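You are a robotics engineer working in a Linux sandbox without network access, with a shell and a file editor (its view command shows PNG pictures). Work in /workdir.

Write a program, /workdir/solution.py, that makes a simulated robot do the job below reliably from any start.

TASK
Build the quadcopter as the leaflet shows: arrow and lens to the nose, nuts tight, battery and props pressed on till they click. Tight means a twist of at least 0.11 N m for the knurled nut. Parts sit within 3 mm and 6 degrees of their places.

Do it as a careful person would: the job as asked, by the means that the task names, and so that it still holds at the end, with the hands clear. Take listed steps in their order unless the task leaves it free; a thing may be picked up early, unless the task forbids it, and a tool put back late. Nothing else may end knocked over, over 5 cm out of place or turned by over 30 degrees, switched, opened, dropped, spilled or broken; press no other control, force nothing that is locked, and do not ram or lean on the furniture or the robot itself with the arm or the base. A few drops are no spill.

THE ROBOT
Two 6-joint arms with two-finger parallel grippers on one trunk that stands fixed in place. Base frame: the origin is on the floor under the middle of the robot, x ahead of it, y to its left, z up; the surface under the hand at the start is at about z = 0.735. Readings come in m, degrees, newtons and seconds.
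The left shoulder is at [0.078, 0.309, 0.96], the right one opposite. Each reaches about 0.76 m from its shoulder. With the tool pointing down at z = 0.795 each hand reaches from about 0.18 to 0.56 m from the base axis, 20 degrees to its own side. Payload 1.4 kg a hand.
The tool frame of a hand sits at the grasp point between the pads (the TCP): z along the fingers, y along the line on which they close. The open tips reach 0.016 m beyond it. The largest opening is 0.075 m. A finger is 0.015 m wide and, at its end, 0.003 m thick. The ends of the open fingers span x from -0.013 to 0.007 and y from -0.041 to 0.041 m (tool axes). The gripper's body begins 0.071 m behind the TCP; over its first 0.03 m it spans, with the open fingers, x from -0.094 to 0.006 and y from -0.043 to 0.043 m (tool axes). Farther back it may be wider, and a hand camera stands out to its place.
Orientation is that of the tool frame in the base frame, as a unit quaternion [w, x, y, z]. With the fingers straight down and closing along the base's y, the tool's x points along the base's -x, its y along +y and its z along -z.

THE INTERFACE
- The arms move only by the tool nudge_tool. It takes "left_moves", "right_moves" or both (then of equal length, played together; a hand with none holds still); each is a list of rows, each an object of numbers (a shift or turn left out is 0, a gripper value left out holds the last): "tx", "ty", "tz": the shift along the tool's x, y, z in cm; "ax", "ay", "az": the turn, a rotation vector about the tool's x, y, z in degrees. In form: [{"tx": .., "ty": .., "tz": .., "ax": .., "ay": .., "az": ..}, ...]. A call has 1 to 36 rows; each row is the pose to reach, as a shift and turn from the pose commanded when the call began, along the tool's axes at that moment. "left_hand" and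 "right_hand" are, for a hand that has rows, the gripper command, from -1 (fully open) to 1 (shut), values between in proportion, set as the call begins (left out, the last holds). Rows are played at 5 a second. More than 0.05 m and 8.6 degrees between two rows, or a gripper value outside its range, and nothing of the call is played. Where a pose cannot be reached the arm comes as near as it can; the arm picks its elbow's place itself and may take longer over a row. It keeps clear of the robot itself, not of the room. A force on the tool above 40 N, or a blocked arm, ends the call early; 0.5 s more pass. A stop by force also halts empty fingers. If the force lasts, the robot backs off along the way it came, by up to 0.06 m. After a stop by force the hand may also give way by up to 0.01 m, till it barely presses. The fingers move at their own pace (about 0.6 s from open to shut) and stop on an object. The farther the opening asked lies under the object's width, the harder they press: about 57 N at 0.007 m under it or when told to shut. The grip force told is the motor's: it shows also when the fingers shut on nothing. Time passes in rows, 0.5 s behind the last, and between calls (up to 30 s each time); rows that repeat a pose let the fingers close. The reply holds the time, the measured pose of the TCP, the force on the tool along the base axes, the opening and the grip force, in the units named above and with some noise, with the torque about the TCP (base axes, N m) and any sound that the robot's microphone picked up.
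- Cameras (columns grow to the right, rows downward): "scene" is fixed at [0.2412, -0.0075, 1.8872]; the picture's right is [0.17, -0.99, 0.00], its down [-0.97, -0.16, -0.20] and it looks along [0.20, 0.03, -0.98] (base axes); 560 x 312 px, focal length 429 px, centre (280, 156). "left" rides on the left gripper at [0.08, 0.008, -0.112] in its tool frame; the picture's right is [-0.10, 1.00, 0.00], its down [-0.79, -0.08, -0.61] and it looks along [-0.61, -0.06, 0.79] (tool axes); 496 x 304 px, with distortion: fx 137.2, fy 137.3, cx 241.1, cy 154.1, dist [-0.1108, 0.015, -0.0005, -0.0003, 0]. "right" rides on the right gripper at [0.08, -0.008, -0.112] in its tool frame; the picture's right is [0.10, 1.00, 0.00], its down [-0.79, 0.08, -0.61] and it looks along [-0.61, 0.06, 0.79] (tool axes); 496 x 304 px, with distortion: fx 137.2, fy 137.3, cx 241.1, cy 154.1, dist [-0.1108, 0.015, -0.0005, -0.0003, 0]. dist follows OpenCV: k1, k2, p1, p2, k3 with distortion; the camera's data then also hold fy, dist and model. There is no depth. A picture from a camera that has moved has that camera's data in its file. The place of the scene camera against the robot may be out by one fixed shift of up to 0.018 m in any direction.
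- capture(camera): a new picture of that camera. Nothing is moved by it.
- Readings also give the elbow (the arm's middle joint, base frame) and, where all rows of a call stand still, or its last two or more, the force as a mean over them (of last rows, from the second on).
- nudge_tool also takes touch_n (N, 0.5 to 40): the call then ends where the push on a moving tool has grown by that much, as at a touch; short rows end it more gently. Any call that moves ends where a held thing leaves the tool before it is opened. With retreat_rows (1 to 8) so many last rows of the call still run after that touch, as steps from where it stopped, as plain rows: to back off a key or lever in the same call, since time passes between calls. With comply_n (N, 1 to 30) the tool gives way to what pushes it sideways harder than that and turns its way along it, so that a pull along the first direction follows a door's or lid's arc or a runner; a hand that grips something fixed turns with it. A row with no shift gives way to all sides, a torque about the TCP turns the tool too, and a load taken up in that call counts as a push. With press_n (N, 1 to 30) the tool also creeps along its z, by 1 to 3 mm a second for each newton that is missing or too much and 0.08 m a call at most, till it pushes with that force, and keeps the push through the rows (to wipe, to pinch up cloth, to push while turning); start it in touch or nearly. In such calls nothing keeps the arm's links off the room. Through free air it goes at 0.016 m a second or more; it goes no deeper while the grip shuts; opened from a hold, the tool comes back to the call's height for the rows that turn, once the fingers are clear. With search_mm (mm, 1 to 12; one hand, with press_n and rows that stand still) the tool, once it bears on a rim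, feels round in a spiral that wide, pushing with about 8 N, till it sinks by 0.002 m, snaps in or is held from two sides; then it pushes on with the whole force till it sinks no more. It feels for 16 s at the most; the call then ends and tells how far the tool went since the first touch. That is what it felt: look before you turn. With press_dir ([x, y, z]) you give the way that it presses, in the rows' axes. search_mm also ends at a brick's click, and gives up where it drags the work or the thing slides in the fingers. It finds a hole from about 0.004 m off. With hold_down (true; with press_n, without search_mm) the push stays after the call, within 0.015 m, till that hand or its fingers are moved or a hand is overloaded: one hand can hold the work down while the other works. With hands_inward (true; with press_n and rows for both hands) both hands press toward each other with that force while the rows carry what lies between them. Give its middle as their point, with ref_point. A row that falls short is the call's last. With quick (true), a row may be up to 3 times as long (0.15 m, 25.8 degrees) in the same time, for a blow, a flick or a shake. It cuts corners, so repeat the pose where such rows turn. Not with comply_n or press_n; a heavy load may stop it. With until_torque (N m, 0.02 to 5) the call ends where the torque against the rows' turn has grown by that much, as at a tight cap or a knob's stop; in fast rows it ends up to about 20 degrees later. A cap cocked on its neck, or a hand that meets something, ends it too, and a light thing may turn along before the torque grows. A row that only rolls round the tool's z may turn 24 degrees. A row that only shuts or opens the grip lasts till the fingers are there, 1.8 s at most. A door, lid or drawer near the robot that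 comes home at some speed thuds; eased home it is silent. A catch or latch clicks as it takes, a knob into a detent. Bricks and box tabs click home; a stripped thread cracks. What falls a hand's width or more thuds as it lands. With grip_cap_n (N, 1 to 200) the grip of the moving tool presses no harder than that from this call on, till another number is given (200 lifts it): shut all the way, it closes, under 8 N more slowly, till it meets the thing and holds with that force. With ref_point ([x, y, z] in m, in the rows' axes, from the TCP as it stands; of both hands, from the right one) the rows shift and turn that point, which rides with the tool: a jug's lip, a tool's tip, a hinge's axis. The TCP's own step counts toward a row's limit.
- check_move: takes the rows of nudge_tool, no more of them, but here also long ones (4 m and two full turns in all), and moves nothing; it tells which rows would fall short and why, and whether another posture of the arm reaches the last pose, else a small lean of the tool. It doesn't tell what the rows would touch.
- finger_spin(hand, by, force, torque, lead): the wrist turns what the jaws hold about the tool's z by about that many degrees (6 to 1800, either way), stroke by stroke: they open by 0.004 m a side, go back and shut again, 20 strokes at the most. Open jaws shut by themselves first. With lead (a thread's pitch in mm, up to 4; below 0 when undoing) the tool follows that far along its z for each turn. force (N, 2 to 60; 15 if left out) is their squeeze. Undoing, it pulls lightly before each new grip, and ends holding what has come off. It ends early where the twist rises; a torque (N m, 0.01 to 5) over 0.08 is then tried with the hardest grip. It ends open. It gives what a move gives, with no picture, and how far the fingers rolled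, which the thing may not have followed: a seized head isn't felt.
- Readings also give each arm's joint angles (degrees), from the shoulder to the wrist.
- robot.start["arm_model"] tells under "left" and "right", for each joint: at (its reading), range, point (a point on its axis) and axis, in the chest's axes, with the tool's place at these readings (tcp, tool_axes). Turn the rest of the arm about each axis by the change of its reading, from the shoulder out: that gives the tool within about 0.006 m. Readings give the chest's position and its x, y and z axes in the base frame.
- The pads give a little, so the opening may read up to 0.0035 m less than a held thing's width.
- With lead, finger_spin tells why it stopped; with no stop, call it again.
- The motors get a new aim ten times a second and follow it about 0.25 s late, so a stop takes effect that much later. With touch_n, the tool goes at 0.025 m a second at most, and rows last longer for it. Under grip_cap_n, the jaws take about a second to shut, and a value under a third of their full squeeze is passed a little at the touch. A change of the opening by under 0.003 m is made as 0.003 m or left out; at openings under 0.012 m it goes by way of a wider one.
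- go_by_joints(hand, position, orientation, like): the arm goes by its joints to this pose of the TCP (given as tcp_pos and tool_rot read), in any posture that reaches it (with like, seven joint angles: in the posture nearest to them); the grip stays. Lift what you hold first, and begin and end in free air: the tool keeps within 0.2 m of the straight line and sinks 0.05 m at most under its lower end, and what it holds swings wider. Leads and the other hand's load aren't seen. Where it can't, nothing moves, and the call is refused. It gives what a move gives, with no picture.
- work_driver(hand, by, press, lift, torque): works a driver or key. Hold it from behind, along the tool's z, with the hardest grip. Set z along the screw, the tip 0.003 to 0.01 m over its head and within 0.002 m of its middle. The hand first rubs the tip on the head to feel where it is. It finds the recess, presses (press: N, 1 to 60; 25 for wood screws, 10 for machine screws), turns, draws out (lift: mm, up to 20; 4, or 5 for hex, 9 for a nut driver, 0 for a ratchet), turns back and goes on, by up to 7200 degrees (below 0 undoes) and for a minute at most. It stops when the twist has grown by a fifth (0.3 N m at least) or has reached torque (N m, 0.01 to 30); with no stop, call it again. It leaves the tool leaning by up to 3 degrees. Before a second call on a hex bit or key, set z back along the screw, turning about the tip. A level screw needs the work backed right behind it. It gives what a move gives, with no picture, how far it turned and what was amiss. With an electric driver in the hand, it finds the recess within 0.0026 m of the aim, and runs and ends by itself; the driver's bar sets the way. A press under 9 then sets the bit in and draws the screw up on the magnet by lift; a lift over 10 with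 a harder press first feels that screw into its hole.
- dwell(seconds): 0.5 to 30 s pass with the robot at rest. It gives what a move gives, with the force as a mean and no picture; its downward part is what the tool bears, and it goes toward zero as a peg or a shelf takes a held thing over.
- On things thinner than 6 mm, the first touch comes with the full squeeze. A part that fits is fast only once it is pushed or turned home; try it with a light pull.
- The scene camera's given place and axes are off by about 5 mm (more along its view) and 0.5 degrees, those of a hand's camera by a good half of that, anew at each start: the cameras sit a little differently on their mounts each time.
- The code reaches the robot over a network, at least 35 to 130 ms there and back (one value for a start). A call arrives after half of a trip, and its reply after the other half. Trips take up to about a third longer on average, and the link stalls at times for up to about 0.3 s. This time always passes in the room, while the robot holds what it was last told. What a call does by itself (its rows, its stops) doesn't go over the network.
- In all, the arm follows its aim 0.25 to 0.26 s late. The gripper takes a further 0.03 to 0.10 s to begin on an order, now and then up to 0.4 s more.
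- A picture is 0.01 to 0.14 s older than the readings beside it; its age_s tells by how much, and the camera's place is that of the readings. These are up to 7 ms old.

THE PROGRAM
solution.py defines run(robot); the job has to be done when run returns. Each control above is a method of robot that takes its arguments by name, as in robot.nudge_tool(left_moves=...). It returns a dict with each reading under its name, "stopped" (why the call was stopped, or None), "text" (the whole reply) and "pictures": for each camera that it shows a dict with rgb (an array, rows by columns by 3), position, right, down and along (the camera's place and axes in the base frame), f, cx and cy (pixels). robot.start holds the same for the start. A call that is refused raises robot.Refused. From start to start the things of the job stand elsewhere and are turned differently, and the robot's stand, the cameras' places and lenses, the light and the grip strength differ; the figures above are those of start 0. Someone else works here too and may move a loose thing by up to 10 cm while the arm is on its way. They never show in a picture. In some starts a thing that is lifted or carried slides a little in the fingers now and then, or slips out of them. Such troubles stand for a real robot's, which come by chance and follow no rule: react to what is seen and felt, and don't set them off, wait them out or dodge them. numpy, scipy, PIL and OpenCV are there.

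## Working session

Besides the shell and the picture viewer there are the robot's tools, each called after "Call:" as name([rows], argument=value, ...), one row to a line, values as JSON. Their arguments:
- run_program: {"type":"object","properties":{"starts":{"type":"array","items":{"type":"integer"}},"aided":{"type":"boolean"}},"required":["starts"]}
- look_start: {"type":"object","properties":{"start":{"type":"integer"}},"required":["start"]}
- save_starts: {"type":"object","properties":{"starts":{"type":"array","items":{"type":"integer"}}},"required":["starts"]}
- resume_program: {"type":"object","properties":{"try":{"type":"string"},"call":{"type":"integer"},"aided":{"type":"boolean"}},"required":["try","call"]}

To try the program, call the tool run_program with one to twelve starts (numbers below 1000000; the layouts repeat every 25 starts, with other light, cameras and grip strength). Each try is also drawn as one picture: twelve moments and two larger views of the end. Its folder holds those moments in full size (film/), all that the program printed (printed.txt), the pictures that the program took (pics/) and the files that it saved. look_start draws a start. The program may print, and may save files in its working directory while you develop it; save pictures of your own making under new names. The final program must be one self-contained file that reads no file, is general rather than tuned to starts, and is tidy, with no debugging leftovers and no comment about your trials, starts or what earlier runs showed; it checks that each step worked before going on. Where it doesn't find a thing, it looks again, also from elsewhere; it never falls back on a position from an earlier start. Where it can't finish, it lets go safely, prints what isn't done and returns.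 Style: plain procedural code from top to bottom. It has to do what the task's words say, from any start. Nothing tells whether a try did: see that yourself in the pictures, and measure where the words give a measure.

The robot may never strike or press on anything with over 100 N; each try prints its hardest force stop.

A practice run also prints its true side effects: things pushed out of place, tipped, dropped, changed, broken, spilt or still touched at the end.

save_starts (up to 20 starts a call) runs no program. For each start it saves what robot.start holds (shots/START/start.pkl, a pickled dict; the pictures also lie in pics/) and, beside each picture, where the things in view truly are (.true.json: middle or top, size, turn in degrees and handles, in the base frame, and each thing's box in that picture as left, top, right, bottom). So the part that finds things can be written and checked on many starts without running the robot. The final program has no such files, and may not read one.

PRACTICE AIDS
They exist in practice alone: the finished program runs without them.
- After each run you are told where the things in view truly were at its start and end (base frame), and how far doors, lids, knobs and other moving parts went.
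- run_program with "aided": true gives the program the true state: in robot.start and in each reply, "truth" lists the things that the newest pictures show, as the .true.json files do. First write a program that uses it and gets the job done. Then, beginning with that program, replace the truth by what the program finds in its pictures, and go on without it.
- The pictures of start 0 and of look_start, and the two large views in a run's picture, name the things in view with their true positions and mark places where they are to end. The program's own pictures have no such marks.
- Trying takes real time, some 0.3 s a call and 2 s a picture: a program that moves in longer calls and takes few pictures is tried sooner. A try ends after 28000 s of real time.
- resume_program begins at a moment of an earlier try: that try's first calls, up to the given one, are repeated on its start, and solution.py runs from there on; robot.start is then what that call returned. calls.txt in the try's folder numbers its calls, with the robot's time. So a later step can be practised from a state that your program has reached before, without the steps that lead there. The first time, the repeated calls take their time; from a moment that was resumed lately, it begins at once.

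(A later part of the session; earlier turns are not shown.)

```bash
cd /workdir && cat src/a_math.py src/b_solid.py src/c_parts.py src/d_cam.py src/e_arm.py
```

```text
import copy

import cv2
import numpy as np
from scipy import fft
from scipy.optimize import linprog
from scipy.spatial.transform import Rotation

# ---------------------------------------------------------------- poses

MM = 0.001
UP = np.array([0.0, 0.0, 1.0])


def unit(v):
    v = np.asarray(v, float)
    return v / (np.linalg.norm(v, axis=-1, keepdims=True) + 1e-12)


def turn(axis, degrees):
    """Rotation matrices about a coordinate axis (0, 1 or 2)."""
    a = np.radians(np.asarray(degrees, float))
    R = np.zeros(a.shape + (3, 3))
    i, j = (axis + 1) % 3, (axis + 2) % 3
    R[..., axis, axis] = 1
    R[..., i, i] = R[..., j, j] = np.cos(a)
    R[..., j, i] = np.sin(a)
    R[..., i, j] = -np.sin(a)
    return R


def pose(p=(0, 0, 0), R=np.eye(3)):
    p, R = np.asarray(p, float), np.asarray(R, float)
    T = np.zeros(np.broadcast_shapes(p.shape[:-1], R.shape[:-2]) + (4, 4))
    T[..., :3, :3], T[..., :3, 3], T[..., 3, 3] = R, p, 1
    return T


def inverse(T):
    R = np.swapaxes(T[..., :3, :3], -1, -2)
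    return pose(-(R @ T[..., :3, 3:])[..., 0], R)


def carry(T, points):
    """Points (n, 3) moved by one pose or by a stack of poses."""
    return points @ np.swapaxes(T[..., :3, :3], -1, -2) + T[..., None, :3, 3]


def shifted(T, step):
    return pose(T[..., :3, 3] + step, T[..., :3, :3])


def nudged(T, twist):
    """T shifted and turned about its own origin, both in the outer axes."""
    return pose(T[:3, 3] + twist[:3], Rotation.from_rotvec(twist[3:]).as_matrix() @ T[:3, :3])


def twist_between(A, B):
    return np.r_[B[:3, 3] - A[:3, 3], Rotation.from_matrix(B[:3, :3] @ A[:3, :3].T).as_rotvec()]


def gap_between(A, B):
    """Distance in mm and angle in degrees."""
    twist = twist_between(A, B)
    return np.linalg.norm(twist[:3]) / MM, np.degrees(np.linalg.norm(twist[3:]))


def heading(v):
    return np.degrees(np.arctan2(v[..., 1], v[..., 0]))


def lean(T):
    return np.degrees(np.arccos(np.clip(T[..., 2, 2], -1, 1)))


# ---------------------------------------------------------------- shapes made of convex solids

COLOURS = {
    'mat': (1, 1, 1), 'wood': (1.15, .94, .65), 'cork': (1.15, .81, .48), 'dark': (.3, .3, .3), 'grey': (.5, .5, .5),
    'silver': (.9, .9, .9), 'white': (1.15, 1.15, 1.15), 'purple': (.36, .2, .5), 'red': (1.05, .3, .25),
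    'blue': (.3, .5, .9), 'yellow': (.8, .62, .15), 'brass': (.65, .5, .17), 'teal': (.22, .52, .5),
    'green': (.23, .48, .21), 'orange': (1.25, .65, .24), 'hand': (.3, .3, .3), 'none': (1, 1, 1)}
COLOUR_ID = {name: i for i, name in enumerate(COLOURS)}
PALETTE = np.array(list(COLOURS.values()), float)


def loft(colour, low, z0, high, z1, at=np.eye(4)):
    """A convex solid between two outlines (mm, anticlockwise)."""
    low, high = np.array(low, float), np.array(high, float)
    points = np.r_[np.c_[low, np.full(len(low), z0)], np.c_[high, np.full(len(high), z1)]]
    return colour, carry(at, points) * MM


def slab(colour, outline, z0, z1, at=np.eye(4)):
    return loft(colour, outline, z0, outline, z1, at)


def oblong(x0, x1, y0, y1):
    return [(x0, y0), (x1, y0), (x1, y1), (x0, y1)]


def mirrored(half):
    """An outline from its half at positive y, given with x rising."""
    return [(x, -y) for x, y in half] + [(x, y) for x, y in half[::-1]]


def ring(x, y, r, n=16):
    a = np.arange(n) * 2 * np.pi / n
    r = r / np.cos(np.pi / n) ** (2 / 3)
    return np.c_[x + r * np.cos(a), y + r * np.sin(a)]


def rod(colour, x, y, r, z0, z1, top=None, at=np.eye(4)):
    n = 16 if r > 3 else 8
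    return loft(colour, ring(x, y, r, n), z0, ring(x, y, top or r, n), z1, at)


def make_shape(solids):
    """Corner points, face planes and edges of a list of solids."""
    planes = np.zeros((len(solids), 18, 4))
    planes[..., 3] = -1
    edges, spans, count = [], [], 0
    for s, (_, v) in enumerate(solids):
        n = len(v) // 2
        for f, face in enumerate([[i, (i + 1) % n, n + (i + 1) % n, n + i] for i in range(n)]
                                 + [list(range(n)), list(range(n, 2 * n))]):
            centre = v[face].mean(0)
            normal = unit(np.cross(v[face] - centre, np.roll(v[face], -1, 0) - centre).sum(0) * 1e6)
            normal *= np.sign(normal @ (centre - v.mean(0)))
            planes[s, f] = np.r_[normal, -normal @ centre]
        for i in range(n):
            j = (i + 1) % n
            edges += [(count + a, count + b, s, f, g) for a, b, f, g in
                      ((i, j, i, n), (n + i, n + j, i, n + 1), (j, n + j, i, j))]
        spans.append(slice(count, count + 2 * n))
        count += 2 * n
    points = np.concatenate([v for _, v in solids])
    centres = np.array([v.mean(0) for _, v in solids])
    middle = (points.min(0) + points.max(0)) / 2
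    return {'points': points, 'planes': planes, 'edges': np.array(edges), 'centres': centres, 'spans': spans,
            'radii': np.array([np.linalg.norm(v - v.mean(0), axis=1).max() for _, v in solids]),
            'colour': np.array([COLOUR_ID[c] for c, _ in solids]),
            'middle': middle, 'radius': np.linalg.norm(points - middle, axis=1).max()}


def cast(scene, origin, rays):
    """For unit rays: distance to the first solid met, its thing's number in the scene, its number and colour."""
    depth = np.full(len(rays), 9.0)
    thing, solid = np.full(len(rays), -1), np.full(len(rays), -1)
    colour = np.full(len(rays), COLOUR_ID['none'])
    for k, (shape, T) in enumerate(scene):
        o, d = (origin - T[:3, 3]) @ T[:3, :3], rays @ T[:3, :3]
        to = shape['middle'] - o
        near = np.nonzero(to @ to - np.maximum(d @ to, 0) ** 2 < shape['radius'] ** 2)[0]
        to = shape['centres'] - o
        i, s = np.nonzero((to * to).sum(1) - np.maximum(d[near] @ to.T, 0) ** 2 < shape['radii'] ** 2)
        if not len(i):
            continue
        i, planes = near[i], shape['planes']
        height = (planes[..., :3] @ o + planes[..., 3])[s]
        slope = np.einsum('nfk,nk->nf', planes[s, :, :3], d[i]) + 1e-12
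        t = -height / slope
        enter, leave = np.where(slope < 0, t, 0).max(1), np.where(slope > 0, t, 9).min(1)
        hit = np.nonzero((enter < leave) & (enter > 0) & (enter < depth[i]))[0]
        hit = hit[np.argsort(-enter[hit])]
        i, s = i[hit], s[hit]
        depth[i], thing[i], solid[i], colour[i] = enter[hit], k, s, shape['colour'][s]
    return depth, thing, solid, colour


# ---------------------------------------------------------------- the kit, measured in mm

QUARTERS = [pose(R=turn(2, a)) for a in (0, 90, 180, 270)]
STUD, POST, MOTOR = 29, 15.25, 95
STUD_TOP, POST_TOP, SHAFT_TOP = 49.5, 30.5, 34
ARM_LENGTH, HOLE_PITCH = 93.35, 19.43


def bevelled(colour, x, y, height, c):
    wide = mirrored([(-x, y - c), (c - x, y), (x - c, y), (x, y - c)])
    narrow = mirrored([(c - x, y - c - .01), (c - x + .01, y - c), (x - c - .01, y - c), (x - c, y - c - .01)])
    return [loft(colour, narrow, 0, wide, c), slab(colour, wide, c, height - c),
            loft(colour, wide, height - c, narrow, height)]


def board_solids():
    """The project board; its frame has the origin under the quadcopter's middle, x to the tail and z up."""
    solids = [slab('mat', oblong(-213.3, 173.3, -448, 448), -1, 0),
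              slab('wood', oblong(-213.3, 173.3, -448, 448), -12, -1)]
    solids += [rod('cork', MOTOR, MOTOR, 12.5, 0, 3, at=Q) for Q in QUARTERS]
    return solids + [slab('dark', oblong(x - 20, x + 20, 180, 220), 0, 5.5) for x in (-45, 40)]


def frame_solids():
    mast = pose((58.4, 0, 10.4), turn(1, 28))
    solids = [slab('dark', mirrored([(-44, 20), (-37, 37), (37, 37), (44, 18)]), 0, 3),
              slab('dark', mirrored([(43.99, 18), (67, 11.7)]), 0, 3),
              slab('dark', mirrored([(-77, 11), (-70, 17), (-43.99, 20)]), 0, 3),
              slab('purple', oblong(53, 63.8, -6.7, 6.7), 3, 10.4),
              rod('dark', 0, 0, 1.5, 0, 31.7, at=mast), rod('red', 0, 0, 5.6, 31.7, 48.2, at=mast)]
    solids += [slab('grey', oblong(*tab), 0, 4.5) for tab in
               ((-15, 15, 37.6, 47.4), (-15, 15, -47.4, -37.6), (67.5, 76.7, -12, 12), (-86.7, -77.5, -12, 12))]
    for Q in QUARTERS:
        solids += [slab('purple', oblong(10.7, 12.8, -12.8, 12.8), 3, 9.3, pose((-59, 0, 0)) @ Q),
                   rod('silver', STUD, STUD, 2.4, 3, STUD_TOP, at=Q), rod('silver', POST, POST, 1.5, 3, POST_TOP, at=Q)]
    return solids


def arm_solids():
    return [slab('dark', mirrored([(-28.6, 5), (-25, 8), (71.6, 8)]), 0, 5),
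            slab('dark', mirrored([(71.59, 8), (86.7, 14), (ARM_LENGTH, 14)]), 0, 5),
            rod('dark', ARM_LENGTH, 0, 14, 0, 9.6), rod('purple', ARM_LENGTH, 0, 13.8, 9.6, 23.3),
            rod('silver', ARM_LENGTH, 0, 2.5, 23.3, SHAFT_TOP - 3)]


def clamp_solids():
    solids = [slab('silver', oblong(-23, 23, -23, 23), 0, 3), rod('dark', 0, 0, 3.8, 3, 3.05)]
    for Q in QUARTERS:
        solids += [slab('silver', [(13.5, 22.99), (22.99, 13.5), (35.5, 26), (35.5, 35.5), (26, 35.5)], 0, 3, Q),
                   rod('dark', STUD, STUD, 2.55, 3, 3.05, at=Q), rod('dark', POST, POST, 1.8, 3, 3.05, at=Q)]
    return solids


def circuit_solids(colour, half):
    return [slab(colour, oblong(-half, half, -half, half), 2.7, 4.5)] + [
        rod('white', POST, POST, 3.5, z0, z1, at=Q) for Q in QUARTERS for z0, z1 in ((0, 2.7), (4.5, 8))]


def deck_solids():
    solids = [slab('dark', mirrored(half), 26, 29) for half in (
        [(-16.01, 22), (16.01, 22)], [(-40, 19), (-36, 36), (-23, 36), (-16, 22)],
        [(16, 22), (23, 36), (36, 36), (44, 16)], [(-70, 13), (-39.99, 19)])]
    solids += [rod('purple', STUD, STUD, 5, 0, 26, at=Q) for Q in QUARTERS]
    for Q in QUARTERS[::2]:
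        solids += [slab('purple', oblong(-13.9, 13.9, 16.8, 19), 29, 38, Q),
                   slab('purple', oblong(37, 39.3, -9.6, 9.6), 29, 33.8, Q)]
    return solids


def prop_solids(colour, pitch):
    return [rod('dark', 0, 0, 7.2, 0, 12.5), rod('dark', 0, 0, 7.2, 12.5, 17, 5.9), rod('dark', 0, 0, 5.9, 17, 20, 2.2)
            ] + [slab(colour, ring(0, 0, 1) * [31.3, 6.8], -.6, .6, Q @ pose((31.9, 0, 4.9), turn(0, pitch)))
                 for Q in QUARTERS[::2]]


def finger_solids(opening):
    sections = [(16, -4.5, 5.8, .6, 3.2), (0, -13.5, 7.4, -.6, 4.4), (-20, -24, 10.6, -1.1, 6), (-40, -38, 8, .1, 17.5)]
    solids = [slab('hand', oblong(-94, 14, -55, 55), -150, -56)]
    for s in (1, -1):
        outlines = [(oblong(x0, x1, *sorted(s * (opening / MM / 2 + y) for y in ys)), z) for z, x0, x1, *ys in sections]
        solids += [loft('dark', *outlines[i + 1], *outlines[i]) for i in range(2)]
        solids += [loft('hand', *outlines[3], *outlines[2]), loft(
            'hand', oblong(-50, 10, *sorted(s * (opening / MM / 2 + y) for y in (0, 29))), -60, *outlines[3])]
    return solids


SHAPES = {kind: make_shape(solids) for kind, solids in {
    'board': board_solids(),
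    'table': [slab('wood', oblong(-230, 400, -600, 600), -40, -12)],
    'frame': frame_solids(),
    'arm': arm_solids(),
    'clamp': clamp_solids(),
    'driver': circuit_solids('blue', 22) + [slab('dark', oblong(-10.7, 10.7, -10.7, 10.7), 4.5, 7.1)],
    'camera': bevelled('yellow', 10, 10, 23, 1.5) + [rod('dark', 0, 0, 5.8, 10, 21, at=pose((0, 0, 15), turn(1, -90)))],
    'autopilot': circuit_solids('red', 20.5) + [
        slab('dark', oblong(5.5, 14.3, -5.4, 5.4), 4.5, 6), slab('white', oblong(-2.01, 2.9, -3.1, 3.1), 4.5, 4.6),
        slab('white', mirrored([(-12.4, .05), (-2, 8.3)]), 4.5, 4.6)],
    'deck': deck_solids(),
    'nut': [rod('brass', 0, 0, 8.25, 0, 11), rod('brass', 0, 0, 8.25, 11, 12, 7.25), rod('dark', 0, 0, 2.6, 12, 12.05)],
    'battery': bevelled('teal', 36, 16, 28, 3),
    'green prop': prop_solids('green', -17.7),
    'orange prop': prop_solids('orange', 17.7)}.items()}
# ---------------------------------------------------------------- pictures

def make_view(picture):
    axes = np.array([picture['right'], picture['down'], picture['along']], float).T
    return {'T': pose(picture['position'], Rotation.from_matrix(axes).as_matrix()),
            'f': np.array([picture['f'], picture.get('fy', picture['f'])]),
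            'c': np.array([picture['cx'], picture['cy']]),
            'dist': np.array(picture.get('dist', [0] * 5), float),
            'image': np.asarray(picture['rgb'], np.float32) / 180}


def project(view, points):
    """Pixel places of points; those behind the camera land far outside."""
    X = (points - view['T'][:3, 3]) @ view['T'][:3, :3]
    z = np.maximum(X[..., 2], 0.2 * np.hypot(X[..., 0], X[..., 1]) + 1e-9)
    x, y = X[..., 0] / z, X[..., 1] / z
    k1, k2, p1, p2, k3 = view['dist']
    r = x * x + y * y
    g = 1 + r * (k1 + r * (k2 + r * k3))
    return np.stack([x * g + 2 * p1 * x * y + p2 * (r + 2 * x * x),
                     y * g + p1 * (r + 2 * y * y) + 2 * p2 * x * y], -1) * view['f'] + view['c']


def rays_through(view, pixels):
    K = np.array([[view['f'][0], 0, view['c'][0]], [0, view['f'][1], view['c'][1]], [0, 0, 1]])
    flat = cv2.undistortPointsIter(np.asarray(pixels, float).reshape(-1, 1, 2), K, view['dist'], None, None,
                                   (cv2.TERM_CRITERIA_COUNT, 25, 0))[:, 0]
    return unit(np.c_[flat, np.ones(len(flat))]) @ view['T'][:3, :3].T


def in_picture(view, pixels, border=2):
    rows, columns = view['image'].shape[:2]
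    return ((pixels >= border) & (pixels <= np.array([columns, rows]) - 1 - border)).all(-1)


def sample(image, pixels):
    """Values of an image at pixel places of shape (n, m, 2)."""
    pixels = pixels.astype(np.float32)
    return cv2.remap(image, pixels[..., 0], pixels[..., 1], cv2.INTER_LINEAR, borderMode=cv2.BORDER_REPLICATE)


def pixel_slopes(view, points, normals):
    """How far the pictured points move along the normals for each metre along x, y and z."""
    steps = project(view, points[:, None] + np.r_[np.zeros((1, 3)), np.eye(3) * 1e-5])
    return np.einsum('nkp,np->nk', steps[:, 1:] - steps[:, :1], normals) / 1e-5


def outline_samples(view, scene, wanted):
    """Points on the visible outlines of the wanted things, with the colours on both sides."""
    eye, found = view['T'][:3, 3], []
    for k in wanted:
        shape, T = scene[k]
        a, b, s, f, g = shape['edges'].T
        o = (eye - T[:3, 3]) @ T[:3, :3]
        facing = shape['planes'][..., :3] @ o + shape['planes'][..., 3] > 0
        edge = np.nonzero(facing[s, f] != facing[s, g])[0]
        A, B = shape['points'][a[edge]], shape['points'][b[edge]]
        length = np.linalg.norm(B - A, axis=1)
        closest = A + (B - A) * np.clip(((o - A) * (B - A)).sum(1) / (length ** 2 + 1e-12), 0, 1)[:, None]
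        count = np.ceil(length / np.linalg.norm(closest - o, axis=1) * view['f'][0] / 2).clip(1, 250).astype(int)
        i = np.repeat(np.arange(len(edge)), count)
        t = (np.arange(len(i)) - np.repeat(np.cumsum(count) - count, count) + 0.5) / count[i]
        local, step = A[i] + (B - A)[i] * t[:, None], (B - A)[i] / count[i, None]
        found.append(np.c_[np.full(len(i), k), s[edge][i], edge[i], t, local, carry(T, local), step @ T[:3, :3].T])
    found = np.concatenate(found)
    found = found[in_picture(view, project(view, found[:, 7:10]), 3)]
    if not len(found):
        return None
    thing, solid, world = found[:, 0].astype(int), found[:, 1].astype(int), found[:, 7:10]
    pixel = project(view, world)
    along = (project(view, world + found[:, 10:] * 0.01) - pixel) * 100
    normal = unit(along)[:, ::-1] * [-1, 1]
    rays = rays_through(view, np.r_[pixel + 0.15 * normal, pixel - 0.15 * normal])
    depth, met, met_solid, colour = (v.reshape(2, -1) for v in cast(scene, eye, rays))
    own = (met == thing) & (met_solid == solid)
    inner, n = own[1].astype(int), np.arange(len(thing))
    normal *= (2 * inner - 1)[:, None]
    inside, outside = colour[inner, n], colour[1 - inner, n]
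    keep = (own[0] != own[1]) & (inside != outside)
    for c in ('hand', 'none'):
        keep &= (outside != COLOUR_ID[c]) & (inside != COLOUR_ID[c])
    samples = {'thing': thing, 'solid': solid, 'edge': found[:, 2].astype(int), 't': found[:, 3],
               'local': found[:, 4:7], 'world': world, 'pixel': pixel, 'normal': normal, 'inside': inside,
               'outside': outside, 'weight': np.minimum(np.linalg.norm(along, axis=1) / 2, 1)}
    return {key: value[keep] for key, value in samples.items()} if keep.any() else None


def find_edges(view, samples, reach):
    """The three best edges across each outline sample: their offsets in pixels and their merits."""
    offsets = np.arange(-reach - 2, reach + 2.1, 0.5)
    normal = samples['normal']
    line = samples['pixel'][:, None] + normal[:, None] * offsets[:, None]
    side = normal[:, None, ::-1] * [-0.8, 0.8]
    profile = sum(sample(view['image'], line + k * side) for k in (-1, 0, 1)) / 3
    a, b = PALETTE[samples['inside']], PALETTE[samples['outside']]
    contrast = b - a
    contrast -= 0.6 * contrast.mean(1, keepdims=True)
    unsure = np.isin(samples['inside'], COLOUR_ID['silver']) | np.isin(samples['outside'], COLOUR_ID['silver'])
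    unsure &= np.ptp(contrast, axis=1) < 0.05
    level = np.einsum('nmk,nk->nm', profile, unit(contrast))
    slope = (level[:, 4:] - level[:, :-4]) / 2 + level[:, 3:-1] - level[:, 1:-3]
    slope[unsure] = abs(slope[unsure])
    before, middle, after = slope[:, 1:-3], slope[:, 2:-2], slope[:, 3:-1]
    fine = np.clip((before - after) / np.minimum(before - 2 * middle + after, -1e-6), -1, 1) / 4
    merit = middle ** 2 / (middle ** 2 + 0.2 ** 2) * ((middle >= before) & (middle > after) & (middle > 0.05))
    merit *= in_picture(view, line[:, 4:-4], 2)
    best = np.argsort(-merit, axis=1)[:, :3]
    return np.take_along_axis(offsets[4:-4] + fine, best, 1), np.take_along_axis(merit, best, 1)


# ---------------------------------------------------------------- the arms' geometry

SIDE = {'left': 1, 'right': -1}
JOINTS = [0, 1, 3, 4, 5, 6]
LOWEST = np.array([-100, -60, 29, -85, 18, -116.0])
HIGHEST = np.array([100, 114, 160, 85, 162, 116.0])
UPPER_ARM, FOREARM, ELBOW_STEP, WRIST_LINK = 0.264, 0.245, 0.06, 0.074
WRIST_IN_TOOL = np.array([-0.044, 0, -0.1663])
PAD = np.array([0.6, 0, 9]) * MM
DOWN = np.diag([-1.0, 1, -1])


def shoulder(hand):
    return np.array([0.06, 0.3 * SIDE[hand], 0.96])


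def chain(hand, q):
    """For joint angles in degrees: a point on each joint's axis, the axes, and the tool's pose (base frame)."""
    s, q = SIDE[hand], np.moveaxis(np.asarray(q, float), -1, 0)
    R1 = turn(2, -s * q[0])
    R2, R3, R4 = (R1 @ turn(1, a) for a in (q[1], q[1] + q[2] - 90, q[1] + q[2] + q[3] - 180))
    R6 = R4 @ turn(0, s * (q[4] - 90)) @ turn(2, s * q[5]) @ DOWN
    p2 = shoulder(hand) + 0.02 * R1[..., 0]
    p3 = p2 + UPPER_ARM * R2[..., 2]
    p4 = p3 + R3 @ [FOREARM, 0, ELBOW_STEP]
    p5 = p4 - WRIST_LINK * R4[..., 2]
    points = np.stack([p2 - 0.02 * R1[..., 0], p2, p3, p4, p5, p5], -2)
    axes = np.stack([-s * R1[..., 2], R1[..., 1], R1[..., 1], R1[..., 1], s * R4[..., 0], -s * R6[..., 2]], -2)
    return points, axes, pose(p5 - R6 @ WRIST_IN_TOOL, R6)


def tool_at(hand, q):
    return chain(hand, q)[2]


def joint_slopes(hand, q, point=None):
    """How a point of the tool (its TCP if none is given) shifts and turns for each degree of each joint."""
    points, axes, T = chain(hand, q)
    point = T[:3, 3] if point is None else point
    return np.radians(np.c_[np.cross(axes, point - points), axes]).T


def joints_for(hand, T):
    """Joint angles for tool poses; one out of reach gets a stretched elbow."""
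    s, R = SIDE[hand], T[..., :3, :3]
    wrist = T[..., :3, 3] + R @ WRIST_IN_TOOL - shoulder(hand)
    swing = heading(wrist)
    R = turn(2, -swing) @ R @ DOWN
    pitch = np.arctan2(R[..., 0, 2], R[..., 2, 2])
    pitch -= 2 * np.pi * (pitch > 2)
    side = -np.arcsin(np.clip(R[..., 1, 2], -1, 1))
    roll = np.arctan2(R[..., 1, 0], R[..., 1, 1])
    x = np.hypot(wrist[..., 0], wrist[..., 1]) - 0.02 + WRIST_LINK * np.sin(pitch)
    z = wrist[..., 2] + WRIST_LINK * np.cos(pitch)
    lower = np.hypot(FOREARM, ELBOW_STEP)
    bend = np.arccos(np.clip((x * x + z * z - UPPER_ARM ** 2 - lower ** 2) / (2 * UPPER_ARM * lower), -1, 1))
    q2 = np.arctan2(x, z) - np.arctan2(lower * np.sin(bend), UPPER_ARM + lower * np.cos(bend))
    q3 = bend + np.arctan2(ELBOW_STEP, FOREARM)
    q4 = pitch - q2 - q3 + np.pi
    return np.degrees(np.stack([-s * np.radians(swing), q2, q3, q4, np.pi / 2 + s * side, s * roll], -1))


def spare(q):
    """The degrees that joint angles keep from their useful limits."""
    return np.minimum(q - LOWEST, HIGHEST - q).min(-1)


def weight_torques(hand, q):
    """About what the links' weight puts on each joint, in N m."""
    points, axes, T = chain(hand, q)
    centres = np.r_[(points[1:4] + points[2:5]) / 2, carry(T, np.array([[-0.044, 0, -0.146], [-0.035, 0, -0.095]]))]
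    weights = np.outer([1.47, 0.98, 0.47, 0.4, 0.6], -9.81 * UP)
    return np.array([(np.cross(centres - points[j], weights)[max(j - 1, 0):] @ axes[j]).sum() for j in range(6)])
```

```bash
cd /workdir && cat src/f_belief.py src/g_see.py src/h_room.py
```

```text
# ---------------------------------------------------------------- what is believed, and how surely

# One Kalman filter holds the robot's place against the board, each arm's reading errors and every part's pose.
KIT = {'frame': 1, 'arm': 4, 'clamp': 1, 'driver': 1, 'camera': 1, 'autopilot': 1, 'deck': 1, 'nut': 4, 'battery': 1,
       'green prop': 2, 'orange prop': 2}
OFFSET, DRIFT, SAG, MOUNT, SWELL, PER_ARM = 0, 6, 12, 18, 24, 25
UNKNOWNS = 6 + 2 * PER_ARM + 6 * sum(KIT.values())
DRIFT_SPREAD = np.array([.2, .2, .2, .3, .3, .3])
WORLD, ARMS, THINGS = {}, {}, {}


def spreads(mm, degrees):
    return np.r_[np.broadcast_to(mm, 3) * MM, np.radians(np.broadcast_to(degrees, 3))]


def begin_belief(start):
    """Sets up the filter; the board is first taken to lie straight ahead."""
    WORLD.update(stand=pose((-0.53, 0, -0.747)), board=np.eye(4), reading=start, views=[], clicks=0)
    first = [spreads((100, 100, 3), (.3, .3, 1.5))]
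    for i, hand in enumerate(SIDE):
        ARMS[hand] = {'slot': 6 + PER_ARM * i, 'errors': np.zeros(PER_ARM), 'q': read_angles(hand, start),
                      'opening': start[hand + '_opening']}
        given = inverse(tool_at(hand, ARMS[hand]['q'])) @ make_view(start['pictures'][hand])['T']
        ARMS[hand].update(given_mount=given, mount=given)
        first += [[1.5, 1.5, 1.5, 2, 2.5, 4], DRIFT_SPREAD, [0, .15, .15, .6, .6, 1], spreads(3, .5), [.25]]
    THINGS.clear()
    for kind, count in KIT.items():
        for i in range(count):
            THINGS[kind if count == 1 else f'{kind} {i + 1}'] = {
                'kind': kind, 'slot': 6 + 2 * PER_ARM + 6 * len(THINGS), 'T': np.eye(4), 'hand': None,
                'known': False, 'placed': False}
    WORLD['spread'] = np.diag(np.concatenate(first + [np.zeros(6 * len(THINGS))]) ** 2)


def read_angles(hand, reading):
    turned = tool_at(hand, np.array(reading[hand + '_joint angles'])[JOINTS])[:3, :3]
    return joints_for(hand, pose(reading[hand + '_tcp_pos'], turned))


def angle_errors(hand, q):
    e = ARMS[hand]['errors']
    return e[OFFSET:DRIFT] + e[DRIFT:SAG] + e[SAG:MOUNT] * weight_torques(hand, q)


def tool_pose(hand, q=None):
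    """Where the tool truly is in the board's frame when the joints read q."""
    q = ARMS[hand]['q'] if q is None else np.asarray(q)
    return WORLD['stand'] @ tool_at(hand, q + angle_errors(hand, q.reshape(-1, 6).mean(0)))


def readings_for(hand, T):
    """What the joints read when the tool truly is at T; for a stack of poses, roughly."""
    q = joints_for(hand, inverse(WORLD['stand']) @ T)
    if q.ndim > 1:
        return q - angle_errors(hand, np.array([0, 55, 80, 20, 90, 0.0]))
    return q - angle_errors(hand, q - angle_errors(hand, q))


def place_of(name):
    thing = THINGS[name]
    return tool_pose(thing['hand']) @ thing['T'] if thing['hand'] else thing['T']


def held_by(hand):
    return next((name for name, thing in THINGS.items() if thing['hand'] == hand), None)


def lever(origin, point):
    L = np.eye(6)
    L[:3, 3:] = np.cross(np.eye(3), point - origin).T
    return L


def both(R):
    return np.kron(np.eye(2), R)


def tool_slopes(hand, point):
    """How a point that rides with the tool shifts and turns with each unknown."""
    stand, q, slot = WORLD['stand'], ARMS[hand]['q'], ARMS[hand]['slot']
    J = both(stand[:3, :3]) @ joint_slopes(hand, q + angle_errors(hand, q), (point - stand[:3, 3]) @ stand[:3, :3])
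    A = np.zeros((6, UNKNOWNS))
    A[:, :6] = lever(np.zeros(3), point)
    A[:, slot:slot + MOUNT] = np.c_[J, J, J * weight_torques(hand, q)]
    return A


def camera_slopes(hand, point):
    tool, slot = tool_pose(hand), ARMS[hand]['slot'] + MOUNT
    A = tool_slopes(hand, point)
    A[:, slot:slot + 6] = lever((tool @ ARMS[hand]['mount'])[:3, 3], point) @ both(tool[:3, :3])
    return A


def thing_slopes(name):
    hand, slot = THINGS[name]['hand'], THINGS[name]['slot']
    A = tool_slopes(hand, place_of(name)[:3, 3]) if hand else np.zeros((6, UNKNOWNS))
    A[:, slot:slot + 6] = both(tool_pose(hand)[:3, :3]) if hand else np.eye(6)
    return A


def correct(step):
    WORLD['stand'] = nudged(np.eye(4), step[:6]) @ WORLD['stand']
    for arm in ARMS.values():
        own = step[arm['slot']:arm['slot'] + PER_ARM]
        arm['errors'] = arm['errors'] + own
        arm['mount'] = nudged(arm['mount'], own[MOUNT:SWELL])
    for thing in THINGS.values():
        thing['T'] = nudged(thing['T'], step[thing['slot']:thing['slot'] + 6])


def learn(A, surprise, spread):
    """Takes in that A times the unknowns' errors is the surprise, give or take the spread."""
    P = WORLD['spread']
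    gain = np.linalg.solve(A @ P @ A.T + np.diag(np.square(spread)), A @ P).T
    P = P - gain @ A @ P
    WORLD['spread'] = (P + P.T) / 2
    correct(gain @ surprise)


def loosen(slot, spread):
    i = slot + np.arange(len(spread))
    WORLD['spread'][i, i] += np.square(spread)


def loosen_about(name, point, spread):
    """Makes a thing's pose less sure by shifts, and by turns about a point; all in the frame that it rides with."""
    slot, L = THINGS[name]['slot'], lever(point, THINGS[name]['T'][:3, 3])
    WORLD['spread'][slot:slot + 6, slot:slot + 6] += L @ np.diag(np.square(spread)) @ L.T


def jostle(mm, degrees, rise=0.0):
    """All that is fitted may have shifted, turned and risen in the jig together, and each part a little on its own."""
    A = np.zeros((UNKNOWNS, 6))
    for thing in THINGS.values():
        if thing['placed']:
            A[thing['slot']:thing['slot'] + 6] = lever(np.zeros(3), thing['T'][:3, 3])
            loosen(thing['slot'], spreads((.05, .05, .02), (.02, .02, .2)))
    A *= spreads((mm, mm, rise), (rise, rise, degrees))
    WORLD['spread'] += A @ A.T


def put(name, T, spread):
    """Forgets all about a thing's pose and takes it to be T in the board's frame."""
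    thing, P = THINGS[name], WORLD['spread']
    thing.update(T=T, hand=None, known=True, seen=True)
    P[thing['slot']:thing['slot'] + 6] = P[:, thing['slot']:thing['slot'] + 6] = 0
    loosen(thing['slot'], spread)


def hand_over(name, hand):
    """From now on the thing rides with that hand, or with none."""
    thing, T, A = THINGS[name], place_of(name), thing_slopes(name)
    if hand:
        tool = tool_pose(hand)
        T, A = inverse(tool) @ T, both(tool[:3, :3].T) @ (A - tool_slopes(hand, T[:3, 3]))
    F = np.eye(UNKNOWNS)
    F[thing['slot']:thing['slot'] + 6] = A
    WORLD['spread'] = F @ WORLD['spread'] @ F.T
    thing.update(T=T, hand=hand)


def note_motion(hand, q):
    """Play in the gears makes the readings' errors wander as the joints turn."""
    arm = ARMS[hand]
    travel = abs(q - arm['q'])
    keep = np.exp(-(travel + 0.15 * travel.sum()) / 25)
    i = arm['slot'] + DRIFT + np.arange(6)
    WORLD['spread'][i] *= keep[:, None]
    WORLD['spread'][:, i] *= keep
    loosen(i[0], DRIFT_SPREAD * np.sqrt(1 - keep ** 2))
    arm['errors'][DRIFT:SAG] *= keep
    arm['q'] = q


def note_reading(reading):
    WORLD['reading'] = reading
    WORLD['clicks'] += any(sound in str(reading.get('heard')) for sound in ('snap', 'click'))
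    for hand, arm in ARMS.items():
        note_motion(hand, read_angles(hand, reading))
        arm['opening'] = reading[hand + '_opening']
# ---------------------------------------------------------------- fitting the shapes to the pictures

def scene_now(hand=None):
    """The shapes and poses of all that is known, by name; a hand's fingers and its load if one is given."""
    scene = {name: (SHAPES[name], WORLD['board']) for name in ('board', 'table')}
    scene.update({name: (SHAPES[thing['kind']], place_of(name)) for name, thing in THINGS.items()
                  if thing['known'] and thing['hand'] in (None, hand)})
    if hand:
        scene['fingers'] = make_shape(finger_solids(ARMS[hand]['opening'])), tool_pose(hand)
    return scene


def camera_pose(hand):
    return tool_pose(hand) @ ARMS[hand]['mount']


def coarse_pixels(view, step=6):
    rows, columns = view['image'].shape[:2]
    return np.mgrid[step // 2:columns:step, step // 2:rows:step].reshape(2, -1).T


def balance(view, scene):
    """Scales the picture's colours so that the lit board is white."""
    pixels = coarse_pixels(view)
    colour = cast(list(scene.values()), view['T'][:3, 3], rays_through(view, pixels))[3]
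    seen = view['image'][pixels[:, 1], pixels[:, 0]][colour == COLOUR_ID['mat']]
    seen = seen[np.ptp(seen, axis=1) < 0.25 * seen.mean(1)]
    if len(seen) > 30:
        level = seen.mean(1)
        low, high = np.percentile(level, [50, 90])
        view['image'] /= np.median(seen[(level >= low) & (level <= high)], axis=0)


def nearest_edges(offsets, merits, shift, scale):
    """For each outline sample moved by the shift: the way to its likeliest edge and that edge's weight."""
    miss = offsets - shift[..., None]
    weight = merits / (1 + (miss / scale) ** 2) ** 2
    best = weight.argmax(-1)[..., None]
    return np.take_along_axis(miss, best, -1)[..., 0], np.take_along_axis(weight, best, -1)[..., 0]


def best_start(B, offsets, merits, reach):
    """Tries several starting guesses z, for which the samples move by B z, and gives the best outcome."""
    some = slice(None, None, 1 + len(B) // 250)
    B, offsets, merits = B[some], offsets[some], merits[some]
    ways = np.linalg.svd(B, full_matrices=False)[2][:6]
    B = B @ ways.T
    z = np.random.default_rng(0).normal(size=(32, len(ways))) * np.linspace(0, 1.6, 32)[:, None]
    for scale in np.geomspace(max(reach / 4, 1), 0.8, 7):
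        miss, weight = nearest_edges(offsets, merits, z @ B.T, scale)
        weight = weight / scale ** 2
        H = (B.T * weight[:, None]) @ B + np.eye(len(ways))
        z = z + np.linalg.solve(H, ((weight * miss) @ B - z)[..., None])[..., 0]
    worth = nearest_edges(offsets, merits, z @ B.T, 1.2)[1].sum(1) - 0.7 * (z * z).sum(1)
    return z[worth.argmax()] @ ways


def fit_outlines(view, scene, names, S, swell):
    """Finds the twists of the named shapes (and the change in how far bright areas swell) that suit the picture.

    S is their spread beforehand. Gives the twists, the information on them, and for each shape the
    number of outline samples in view and the share of them that found an edge.
    """
    values, vectors = np.linalg.eigh(S)
    L = vectors * np.sqrt(np.maximum(values, 0))
    z, unsure, wanted = np.zeros(len(S)), np.eye(len(S)), [list(scene).index(name) for name in names]
    for attempt in range(4):
        y, moved = L @ z, list(scene.values())
        for i, k in enumerate(wanted):
            moved[k] = moved[k][0], nudged(moved[k][1], y[6 * i:6 * i + 6])
        samples = outline_samples(view, moved, wanted)
        if samples is None:
            return None
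        G, J = pixel_slopes(view, samples['world'], samples['normal']), np.zeros((len(samples['world']), len(S)))
        for i, k in enumerate(wanted):
            own = samples['thing'] == k
            J[own, 6 * i:6 * i + 6] = np.c_[G[own], np.cross(samples['world'][own] - moved[k][1][:3, 3], G[own])]
        J[:, -1] = np.clip((PALETTE[samples['inside']] - PALETTE[samples['outside']]).mean(1) / 0.4, -1, 1)
        B = J @ L
        reach = int(np.clip(2.5 + 3 * np.percentile(np.sqrt(((B @ unsure) * B).sum(1)), 80), 2, 16 if not attempt else 6))
        offsets, merits = find_edges(view, samples, reach)
        offsets, weighted = offsets - J[:, -1:] * (swell + y[-1]), merits * samples['weight'][:, None]
        step = best_start(B, offsets, weighted, reach) if not attempt and reach > 2 else np.zeros(len(S))
        for scale in (1.5, 1.0, 0.7, 0.7):
            miss, weight = nearest_edges(offsets, weighted, B @ step, scale)
            unsure = np.linalg.inv((B.T * weight) @ B / 0.6 ** 2 + np.eye(len(S)))
            step += unsure @ (B.T @ (weight * miss) / 0.6 ** 2 - z - step)
        z += step
        if attempt and np.percentile(abs(B @ step), 90) < 0.5:
            break
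    found = (np.minimum(merits / 0.3, 1) * (abs(offsets - (B @ step)[:, None]) < 1)).max(1) * samples['weight']
    counts = np.array([samples['weight'][samples['thing'] == k].sum() for k in wanted])
    shares = np.array([found[samples['thing'] == k].sum() for k in wanted]) / (counts + 1e-9)
    return L @ z, (J.T * weight) @ J / 0.6 ** 2, counts, shares, z @ z


def take_in(hand, view, names, least_share=0.0):
    """Corrects the belief by the outlines of the named things, unless too few of them are found.

    Gives the number of outline samples in view, the share of them that was found, and how unlikely the correction is.
    """
    scene, arm = scene_now(hand), ARMS[hand]
    view['T'] = camera_pose(hand)
    rows = []
    for name in names:
        origin = scene[name][1][:3, 3]
        own = thing_slopes(name) if name in THINGS else tool_slopes(hand, origin) if name == 'fingers' else 0
        rows.append(own - camera_slopes(hand, origin))
    A, P = np.concatenate(rows + [np.eye(UNKNOWNS)[[arm['slot'] + SWELL]]]), WORLD['spread']
    slack = [spreads(.3, .08) if name == 'board' else spreads(.4, .3) if name == 'fingers' else spreads(.12, .25)
             for name in names]
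    S = A @ P @ A.T + np.diag(np.concatenate(slack + [[.1]]) ** 2)
    for i, (shape, T) in enumerate(scene[name] for name in names):
        depth_doubt = (T[:3, 3] - view['T'][:3, 3]) * 0.2 * MM / shape['radius']
        S[6 * i:6 * i + 3, 6 * i:6 * i + 3] += np.outer(depth_doubt, depth_doubt)
    fit = fit_outlines(view, scene, names, S, arm['errors'][SWELL])
    if fit is None:
        return 0, 0, 0
    y, H, counts, shares, strain = fit
    count, share = counts.sum(), counts @ shares / counts.sum()
    if share >= least_share and count > 6:
        P = P - P @ A.T @ np.linalg.solve(np.eye(len(S)) + H @ S, H) @ A @ P
        correct(WORLD['spread'] @ A.T @ np.linalg.solve(S, y))
        WORLD['spread'] = (P + P.T) / 2
        view['T'] = camera_pose(hand)
    return count, share, strain


def take_in_load(hand, view, name):
    """Like take_in for a held part: it counts as having stayed as it was unless a slid or swung pose suits far better."""
    thing = THINGS[name]
    before, spread = thing['T'], WORLD['spread']
    stayed, tried = take_in(hand, view, [name], 2), []
    for swing in (0, -15, 15, -30, 30, -50, 50):
        if max([stayed[1] - 0.1] + [t[0] for t in tried]) < 0.6:
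            thing['T'], WORLD['spread'] = pose(PAD, turn(1, swing)) @ pose(-PAD) @ before, spread.copy()
            loosen_about(name, PAD, spreads((3, .3, 3), (1.5, 6, 1.5)))
            share, strain = take_in(hand, view, [name], 2)[1:]
            tried.append((share - strain / 200 - abs(swing) / 300, thing['T'], WORLD['spread']))
    merit, T, wider = max(tried, key=lambda t: t[0], default=(0, None, None))
    if merit > max(stayed[1] + 0.2, 0.5):
        print(name, 'has slid in the fingers')
        thing['T'], WORLD['spread'] = T, wider
        return take_in(hand, view, [name], 0.5)
    thing['T'], WORLD['spread'] = before, spread
    return take_in(hand, view, [name], 0.5) if thing.pop('just taken', False) else stayed


def take_in_fitted(hand, view, names):
    """Like take_in for the board with all that is fitted, which may have been pushed out of the jig."""
    stayed, spread = take_in(hand, view, names, 0.5), WORLD['spread']
    if stayed[1] >= 0.5:
        return stayed
    for mm in (3, 8) * (len(names) > 1):
        WORLD['spread'], least = spread.copy(), max(stayed[1] + 0.12, 0.5)
        jostle(mm, mm, 1.5)
        moved = take_in(hand, view, names, least)
        if moved[1] >= least:
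            print('the frame has moved', stayed, moved, twist_between(np.eye(4), THINGS['frame']['T']) * TW)
            return moved
    WORLD['spread'] = spread
    return take_in(hand, view, names, 0.4)


def digest(hand, picture):
    """Lets one picture of a hand's camera correct the belief; gives the picture as a view."""
    view = make_view(picture)
    note_motion(hand, joints_for(hand, view['T'] @ inverse(ARMS[hand]['given_mount'])))
    view.update(T=camera_pose(hand), hand=hand, fits={}, load=[held_by(hand)])
    balance(view, scene_now(hand))
    eye = view['T'][:3, 3]
    near = sorted((np.linalg.norm(place_of(name)[:3, 3] - eye), name) for name, thing in THINGS.items()
                  if thing['known'] and thing['hand'] in (None, hand))
    fixed = ['board'] + [name for far, name in near if THINGS[name]['placed'] and far < 0.4]
    view['fits']['fingers'] = take_in(hand, view, ['fingers'], 0.5)
    view['fits']['board'] = take_in_fitted(hand, view, fixed)
    for far, name in near:
        if THINGS[name]['hand']:
            view['fits'][name] = take_in_load(hand, view, name)
        elif far < 0.33 and name not in fixed:
            view['fits'][name] = take_in(hand, view, [name], 0.5)
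    view['scene'] = scene_now(hand)
    return view
# ---------------------------------------------------------------- heights of all that stands on the table

MAP_CORNER, MAP_SIZE = np.array([-0.5, -0.75]), (900, 1500)
TABLE_TOP = -0.012
STAND = np.array([-0.14, 0.2, 0.009])


def top_heights(shape, T):
    """The cells (1 mm) that a shape covers, and the height of its top there."""
    corners = carry(T, shape['points'])[:, :2]
    low = np.maximum(((corners.min(0) - MAP_CORNER) / MM).astype(int) - 1, 0)
    high = np.minimum(((corners.max(0) - MAP_CORNER) / MM).astype(int) + 3, MAP_SIZE)
    cells = np.mgrid[low[0]:max(high[0], low[0] + 1), low[1]:max(high[1], low[1] + 1)].reshape(2, -1).T
    eye = np.r_[corners.mean(0), 8.0]
    rays = unit(np.c_[MAP_CORNER + cells * MM, np.full(len(cells), 0.02)] - eye)
    depth, met = cast([(shape, T)], eye, rays)[:2]
    met = (met == 0) & (cells < MAP_SIZE).all(1)
    return tuple(cells[met].T), eye[2] + rays[met, 2] * depth[met]


def bare_heights():
    """The table with the board, its pads, stand and pegs, the leaflet, the shelves and the robot's own platform."""
    x, y = MAP_CORNER[:, None, None] + np.mgrid[:MAP_SIZE[0], :MAP_SIZE[1]] * MM
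    H = np.where((x > -0.2133) & (x < 0.1733) & (abs(y) < 0.448), 0, TABLE_TOP).astype(np.float32)
    H[np.hypot(abs(x) - MOTOR * MM, abs(y) - MOTOR * MM) < 0.0125] = 0.003
    H[(abs(abs(x + 0.0025) - 0.0425) < 0.02) & (abs(y - 0.2) < 0.02)] = 0.0055
    H[np.hypot(x - STAND[0], y - STAND[1]) < 0.012] = STAND[2]
    for px, py in [(-175 + 46 * i, -355) for i in range(4)] + [(a, b) for a in (-100, -160) for b in (-172, -232)]:
        H[np.hypot(x - px * MM, y - py * MM) < 0.0025] = 0.004
    H = np.where(abs(y) < 0.225, np.maximum(H, (x - 0.212) * 2.2), H)
    H[x < -0.27] = -0.1
    H[y > 0.65] = 0.6
    H[x < WORLD['stand'][0, 3] + 0.175] = 0.15
    return H.astype(np.float32)


def heights(without=()):
    if 'bare' not in WORLD:
        WORLD['bare'] = bare_heights()
    H = WORLD['bare'].copy()
    for name, thing in THINGS.items():
        if thing['known'] and not thing['hand'] and name not in without:
            if 'tops' not in thing or np.greater(gap_between(thing['tops'][0], thing['T']), 0.4).any():
                thing['tops'] = (thing['T'],) + top_heights(SHAPES[thing['kind']], thing['T'])
            _, cells, top = thing['tops']
            H[cells] = np.maximum(H[cells], top)
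    return H


def height_at(H, points):
    cells = np.rint((points[..., :2] - MAP_CORNER) / MM).astype(np.int32)
    return H[cells[..., 0].clip(0, MAP_SIZE[0] - 1), cells[..., 1].clip(0, MAP_SIZE[1] - 1)]


def widened(H, mm):
    """The heights with everything grown sideways by about that much."""
    square = int(round(mm * 0.45))
    H = cv2.dilate(H, np.ones((2 * square + 1, 2 * square + 1), np.uint8))
    return cv2.dilate(H, cv2.getStructuringElement(cv2.MORPH_CROSS, (3, 3)), iterations=mm - square)


def terrain(without=()):
    H = heights(without)
    return {mm: widened(H, mm) for mm in (1, 2, 4, 8, 16)}


FINGER_LEVELS = [-60, -40, -20, 0, 16]
FINGER_SIZES = [-50, -38, -24, -13.5, -5], [10, 10, 10, 7.4, 5.8], [27, 16, 6.5, 4.4, 3.2]


def finger_points():
    """Points over the skin of the finger at positive y, with the jaws shut."""
    points = []
    for z in np.r_[16:-20:-3.0, -20:-61:-4.0]:
        x0, x1, thick = (np.interp(z, FINGER_LEVELS, v) for v in FINGER_SIZES)
        points += [(x, thick, z) for x in np.linspace(x0, x1, 2 + int((x1 - x0) / 4))]
        points += [(x, y, z) for x in (x0, x1) for y in np.arange(0, thick - 1, 3)]
    return np.array(points) * MM


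def body_points():
    """Points over the gripper's body, the wrist and the camera on its stalk."""
    box = [(x, y, z) for x in np.linspace(-94, 10, 9) for y in np.linspace(-46, 46, 8) for z in (-70, -85, -101)
           if z == -70 or x in (-94, 10) or abs(y) == 46]
    box += [(x, y, -55) for x in (-94, -78, -62) for y in np.linspace(-46, 46, 8)]
    wrist = [(x, y, z) for x, y in ring(-44, 0, 36, 12) for z in (-120, -150, -180, -205)]
    ball = unit(np.mgrid[-1:2, -1:2, -1:2].reshape(3, -1).T) * 17
    camera = np.r_[ball + [82, 8, -114], ball + [82, -8, -114], np.linspace([10, 0, -106], [70, 0, -112], 6)]
    return np.r_[box, wrist, camera] * MM


FINGER_POINTS, BODY_POINTS = finger_points(), body_points()


def headroom(maps, T, opening, finger_mm=2, body_mm=8):
    """How far the hand at each tool pose could sink, keeping these distances sideways; for the body, also downward."""
    finger = FINGER_POINTS + np.multiply.outer(opening, [[0, 0.5, 0]])
    fingers, body = carry(T, np.concatenate([finger, finger * [1, -1, 1]], -2)), carry(T, BODY_POINTS)
    return np.minimum((fingers[..., 2] - height_at(maps[finger_mm], fingers)).min(-1),
                      (body[..., 2] - height_at(maps[body_mm], body)).min(-1) - 0.6 * body_mm * MM)


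def wrist_over_table(T):
    """Whether the forearm's end keeps away from the shelves beside the table at each tool pose."""
    return abs(T[..., 1, :] @ [-0.044, 0, -0.24, 1]) < 0.55


def skin_points(shape, spacing=0.003):
    """Points along all edges of a shape."""
    A, B = shape['points'][shape['edges'][:, 0]], shape['points'][shape['edges'][:, 1]]
    points = np.concatenate([np.linspace(a, b, 2 + int(np.linalg.norm(b - a) / spacing)) for a, b in zip(A, B)])
    return points[np.unique(np.rint(points / spacing * 3), axis=0, return_index=True)[1]]


SKIN = {kind: skin_points(SHAPES[kind]) for kind in KIT}
WEIGHT_AT = {kind: SHAPES[kind]['middle'] * [0, 0, 0.9] + [0.066 * (kind == 'arm'), 0, 0] for kind in KIT}


def rested(kind, T, H=None):
    """The pose near T in which a part lies at rest on the heights H, or on level ground."""
    for _ in range(4):
        points, centre = carry(T, SKIN[kind]), T[:3, 3] + T[:3, :3] @ WEIGHT_AT[kind]
        arms, ground = points - centre, 0 if H is None else height_at(H, points)
        rise = np.c_[np.ones(len(points)), arms[:, 1], -arms[:, 0]]
        sink, *tilt = linprog([1, 0, 0], -rise, points[:, 2] - ground, bounds=[(-1, 1), (-.12, .12), (-.12, .12)]).x
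        step = np.r_[0, 0, sink, tilt, 0]
        T = nudged(T, lever(centre, T[:3, 3]) @ step)
        if np.abs(tilt).max() < 0.01:
            break
    return T
```

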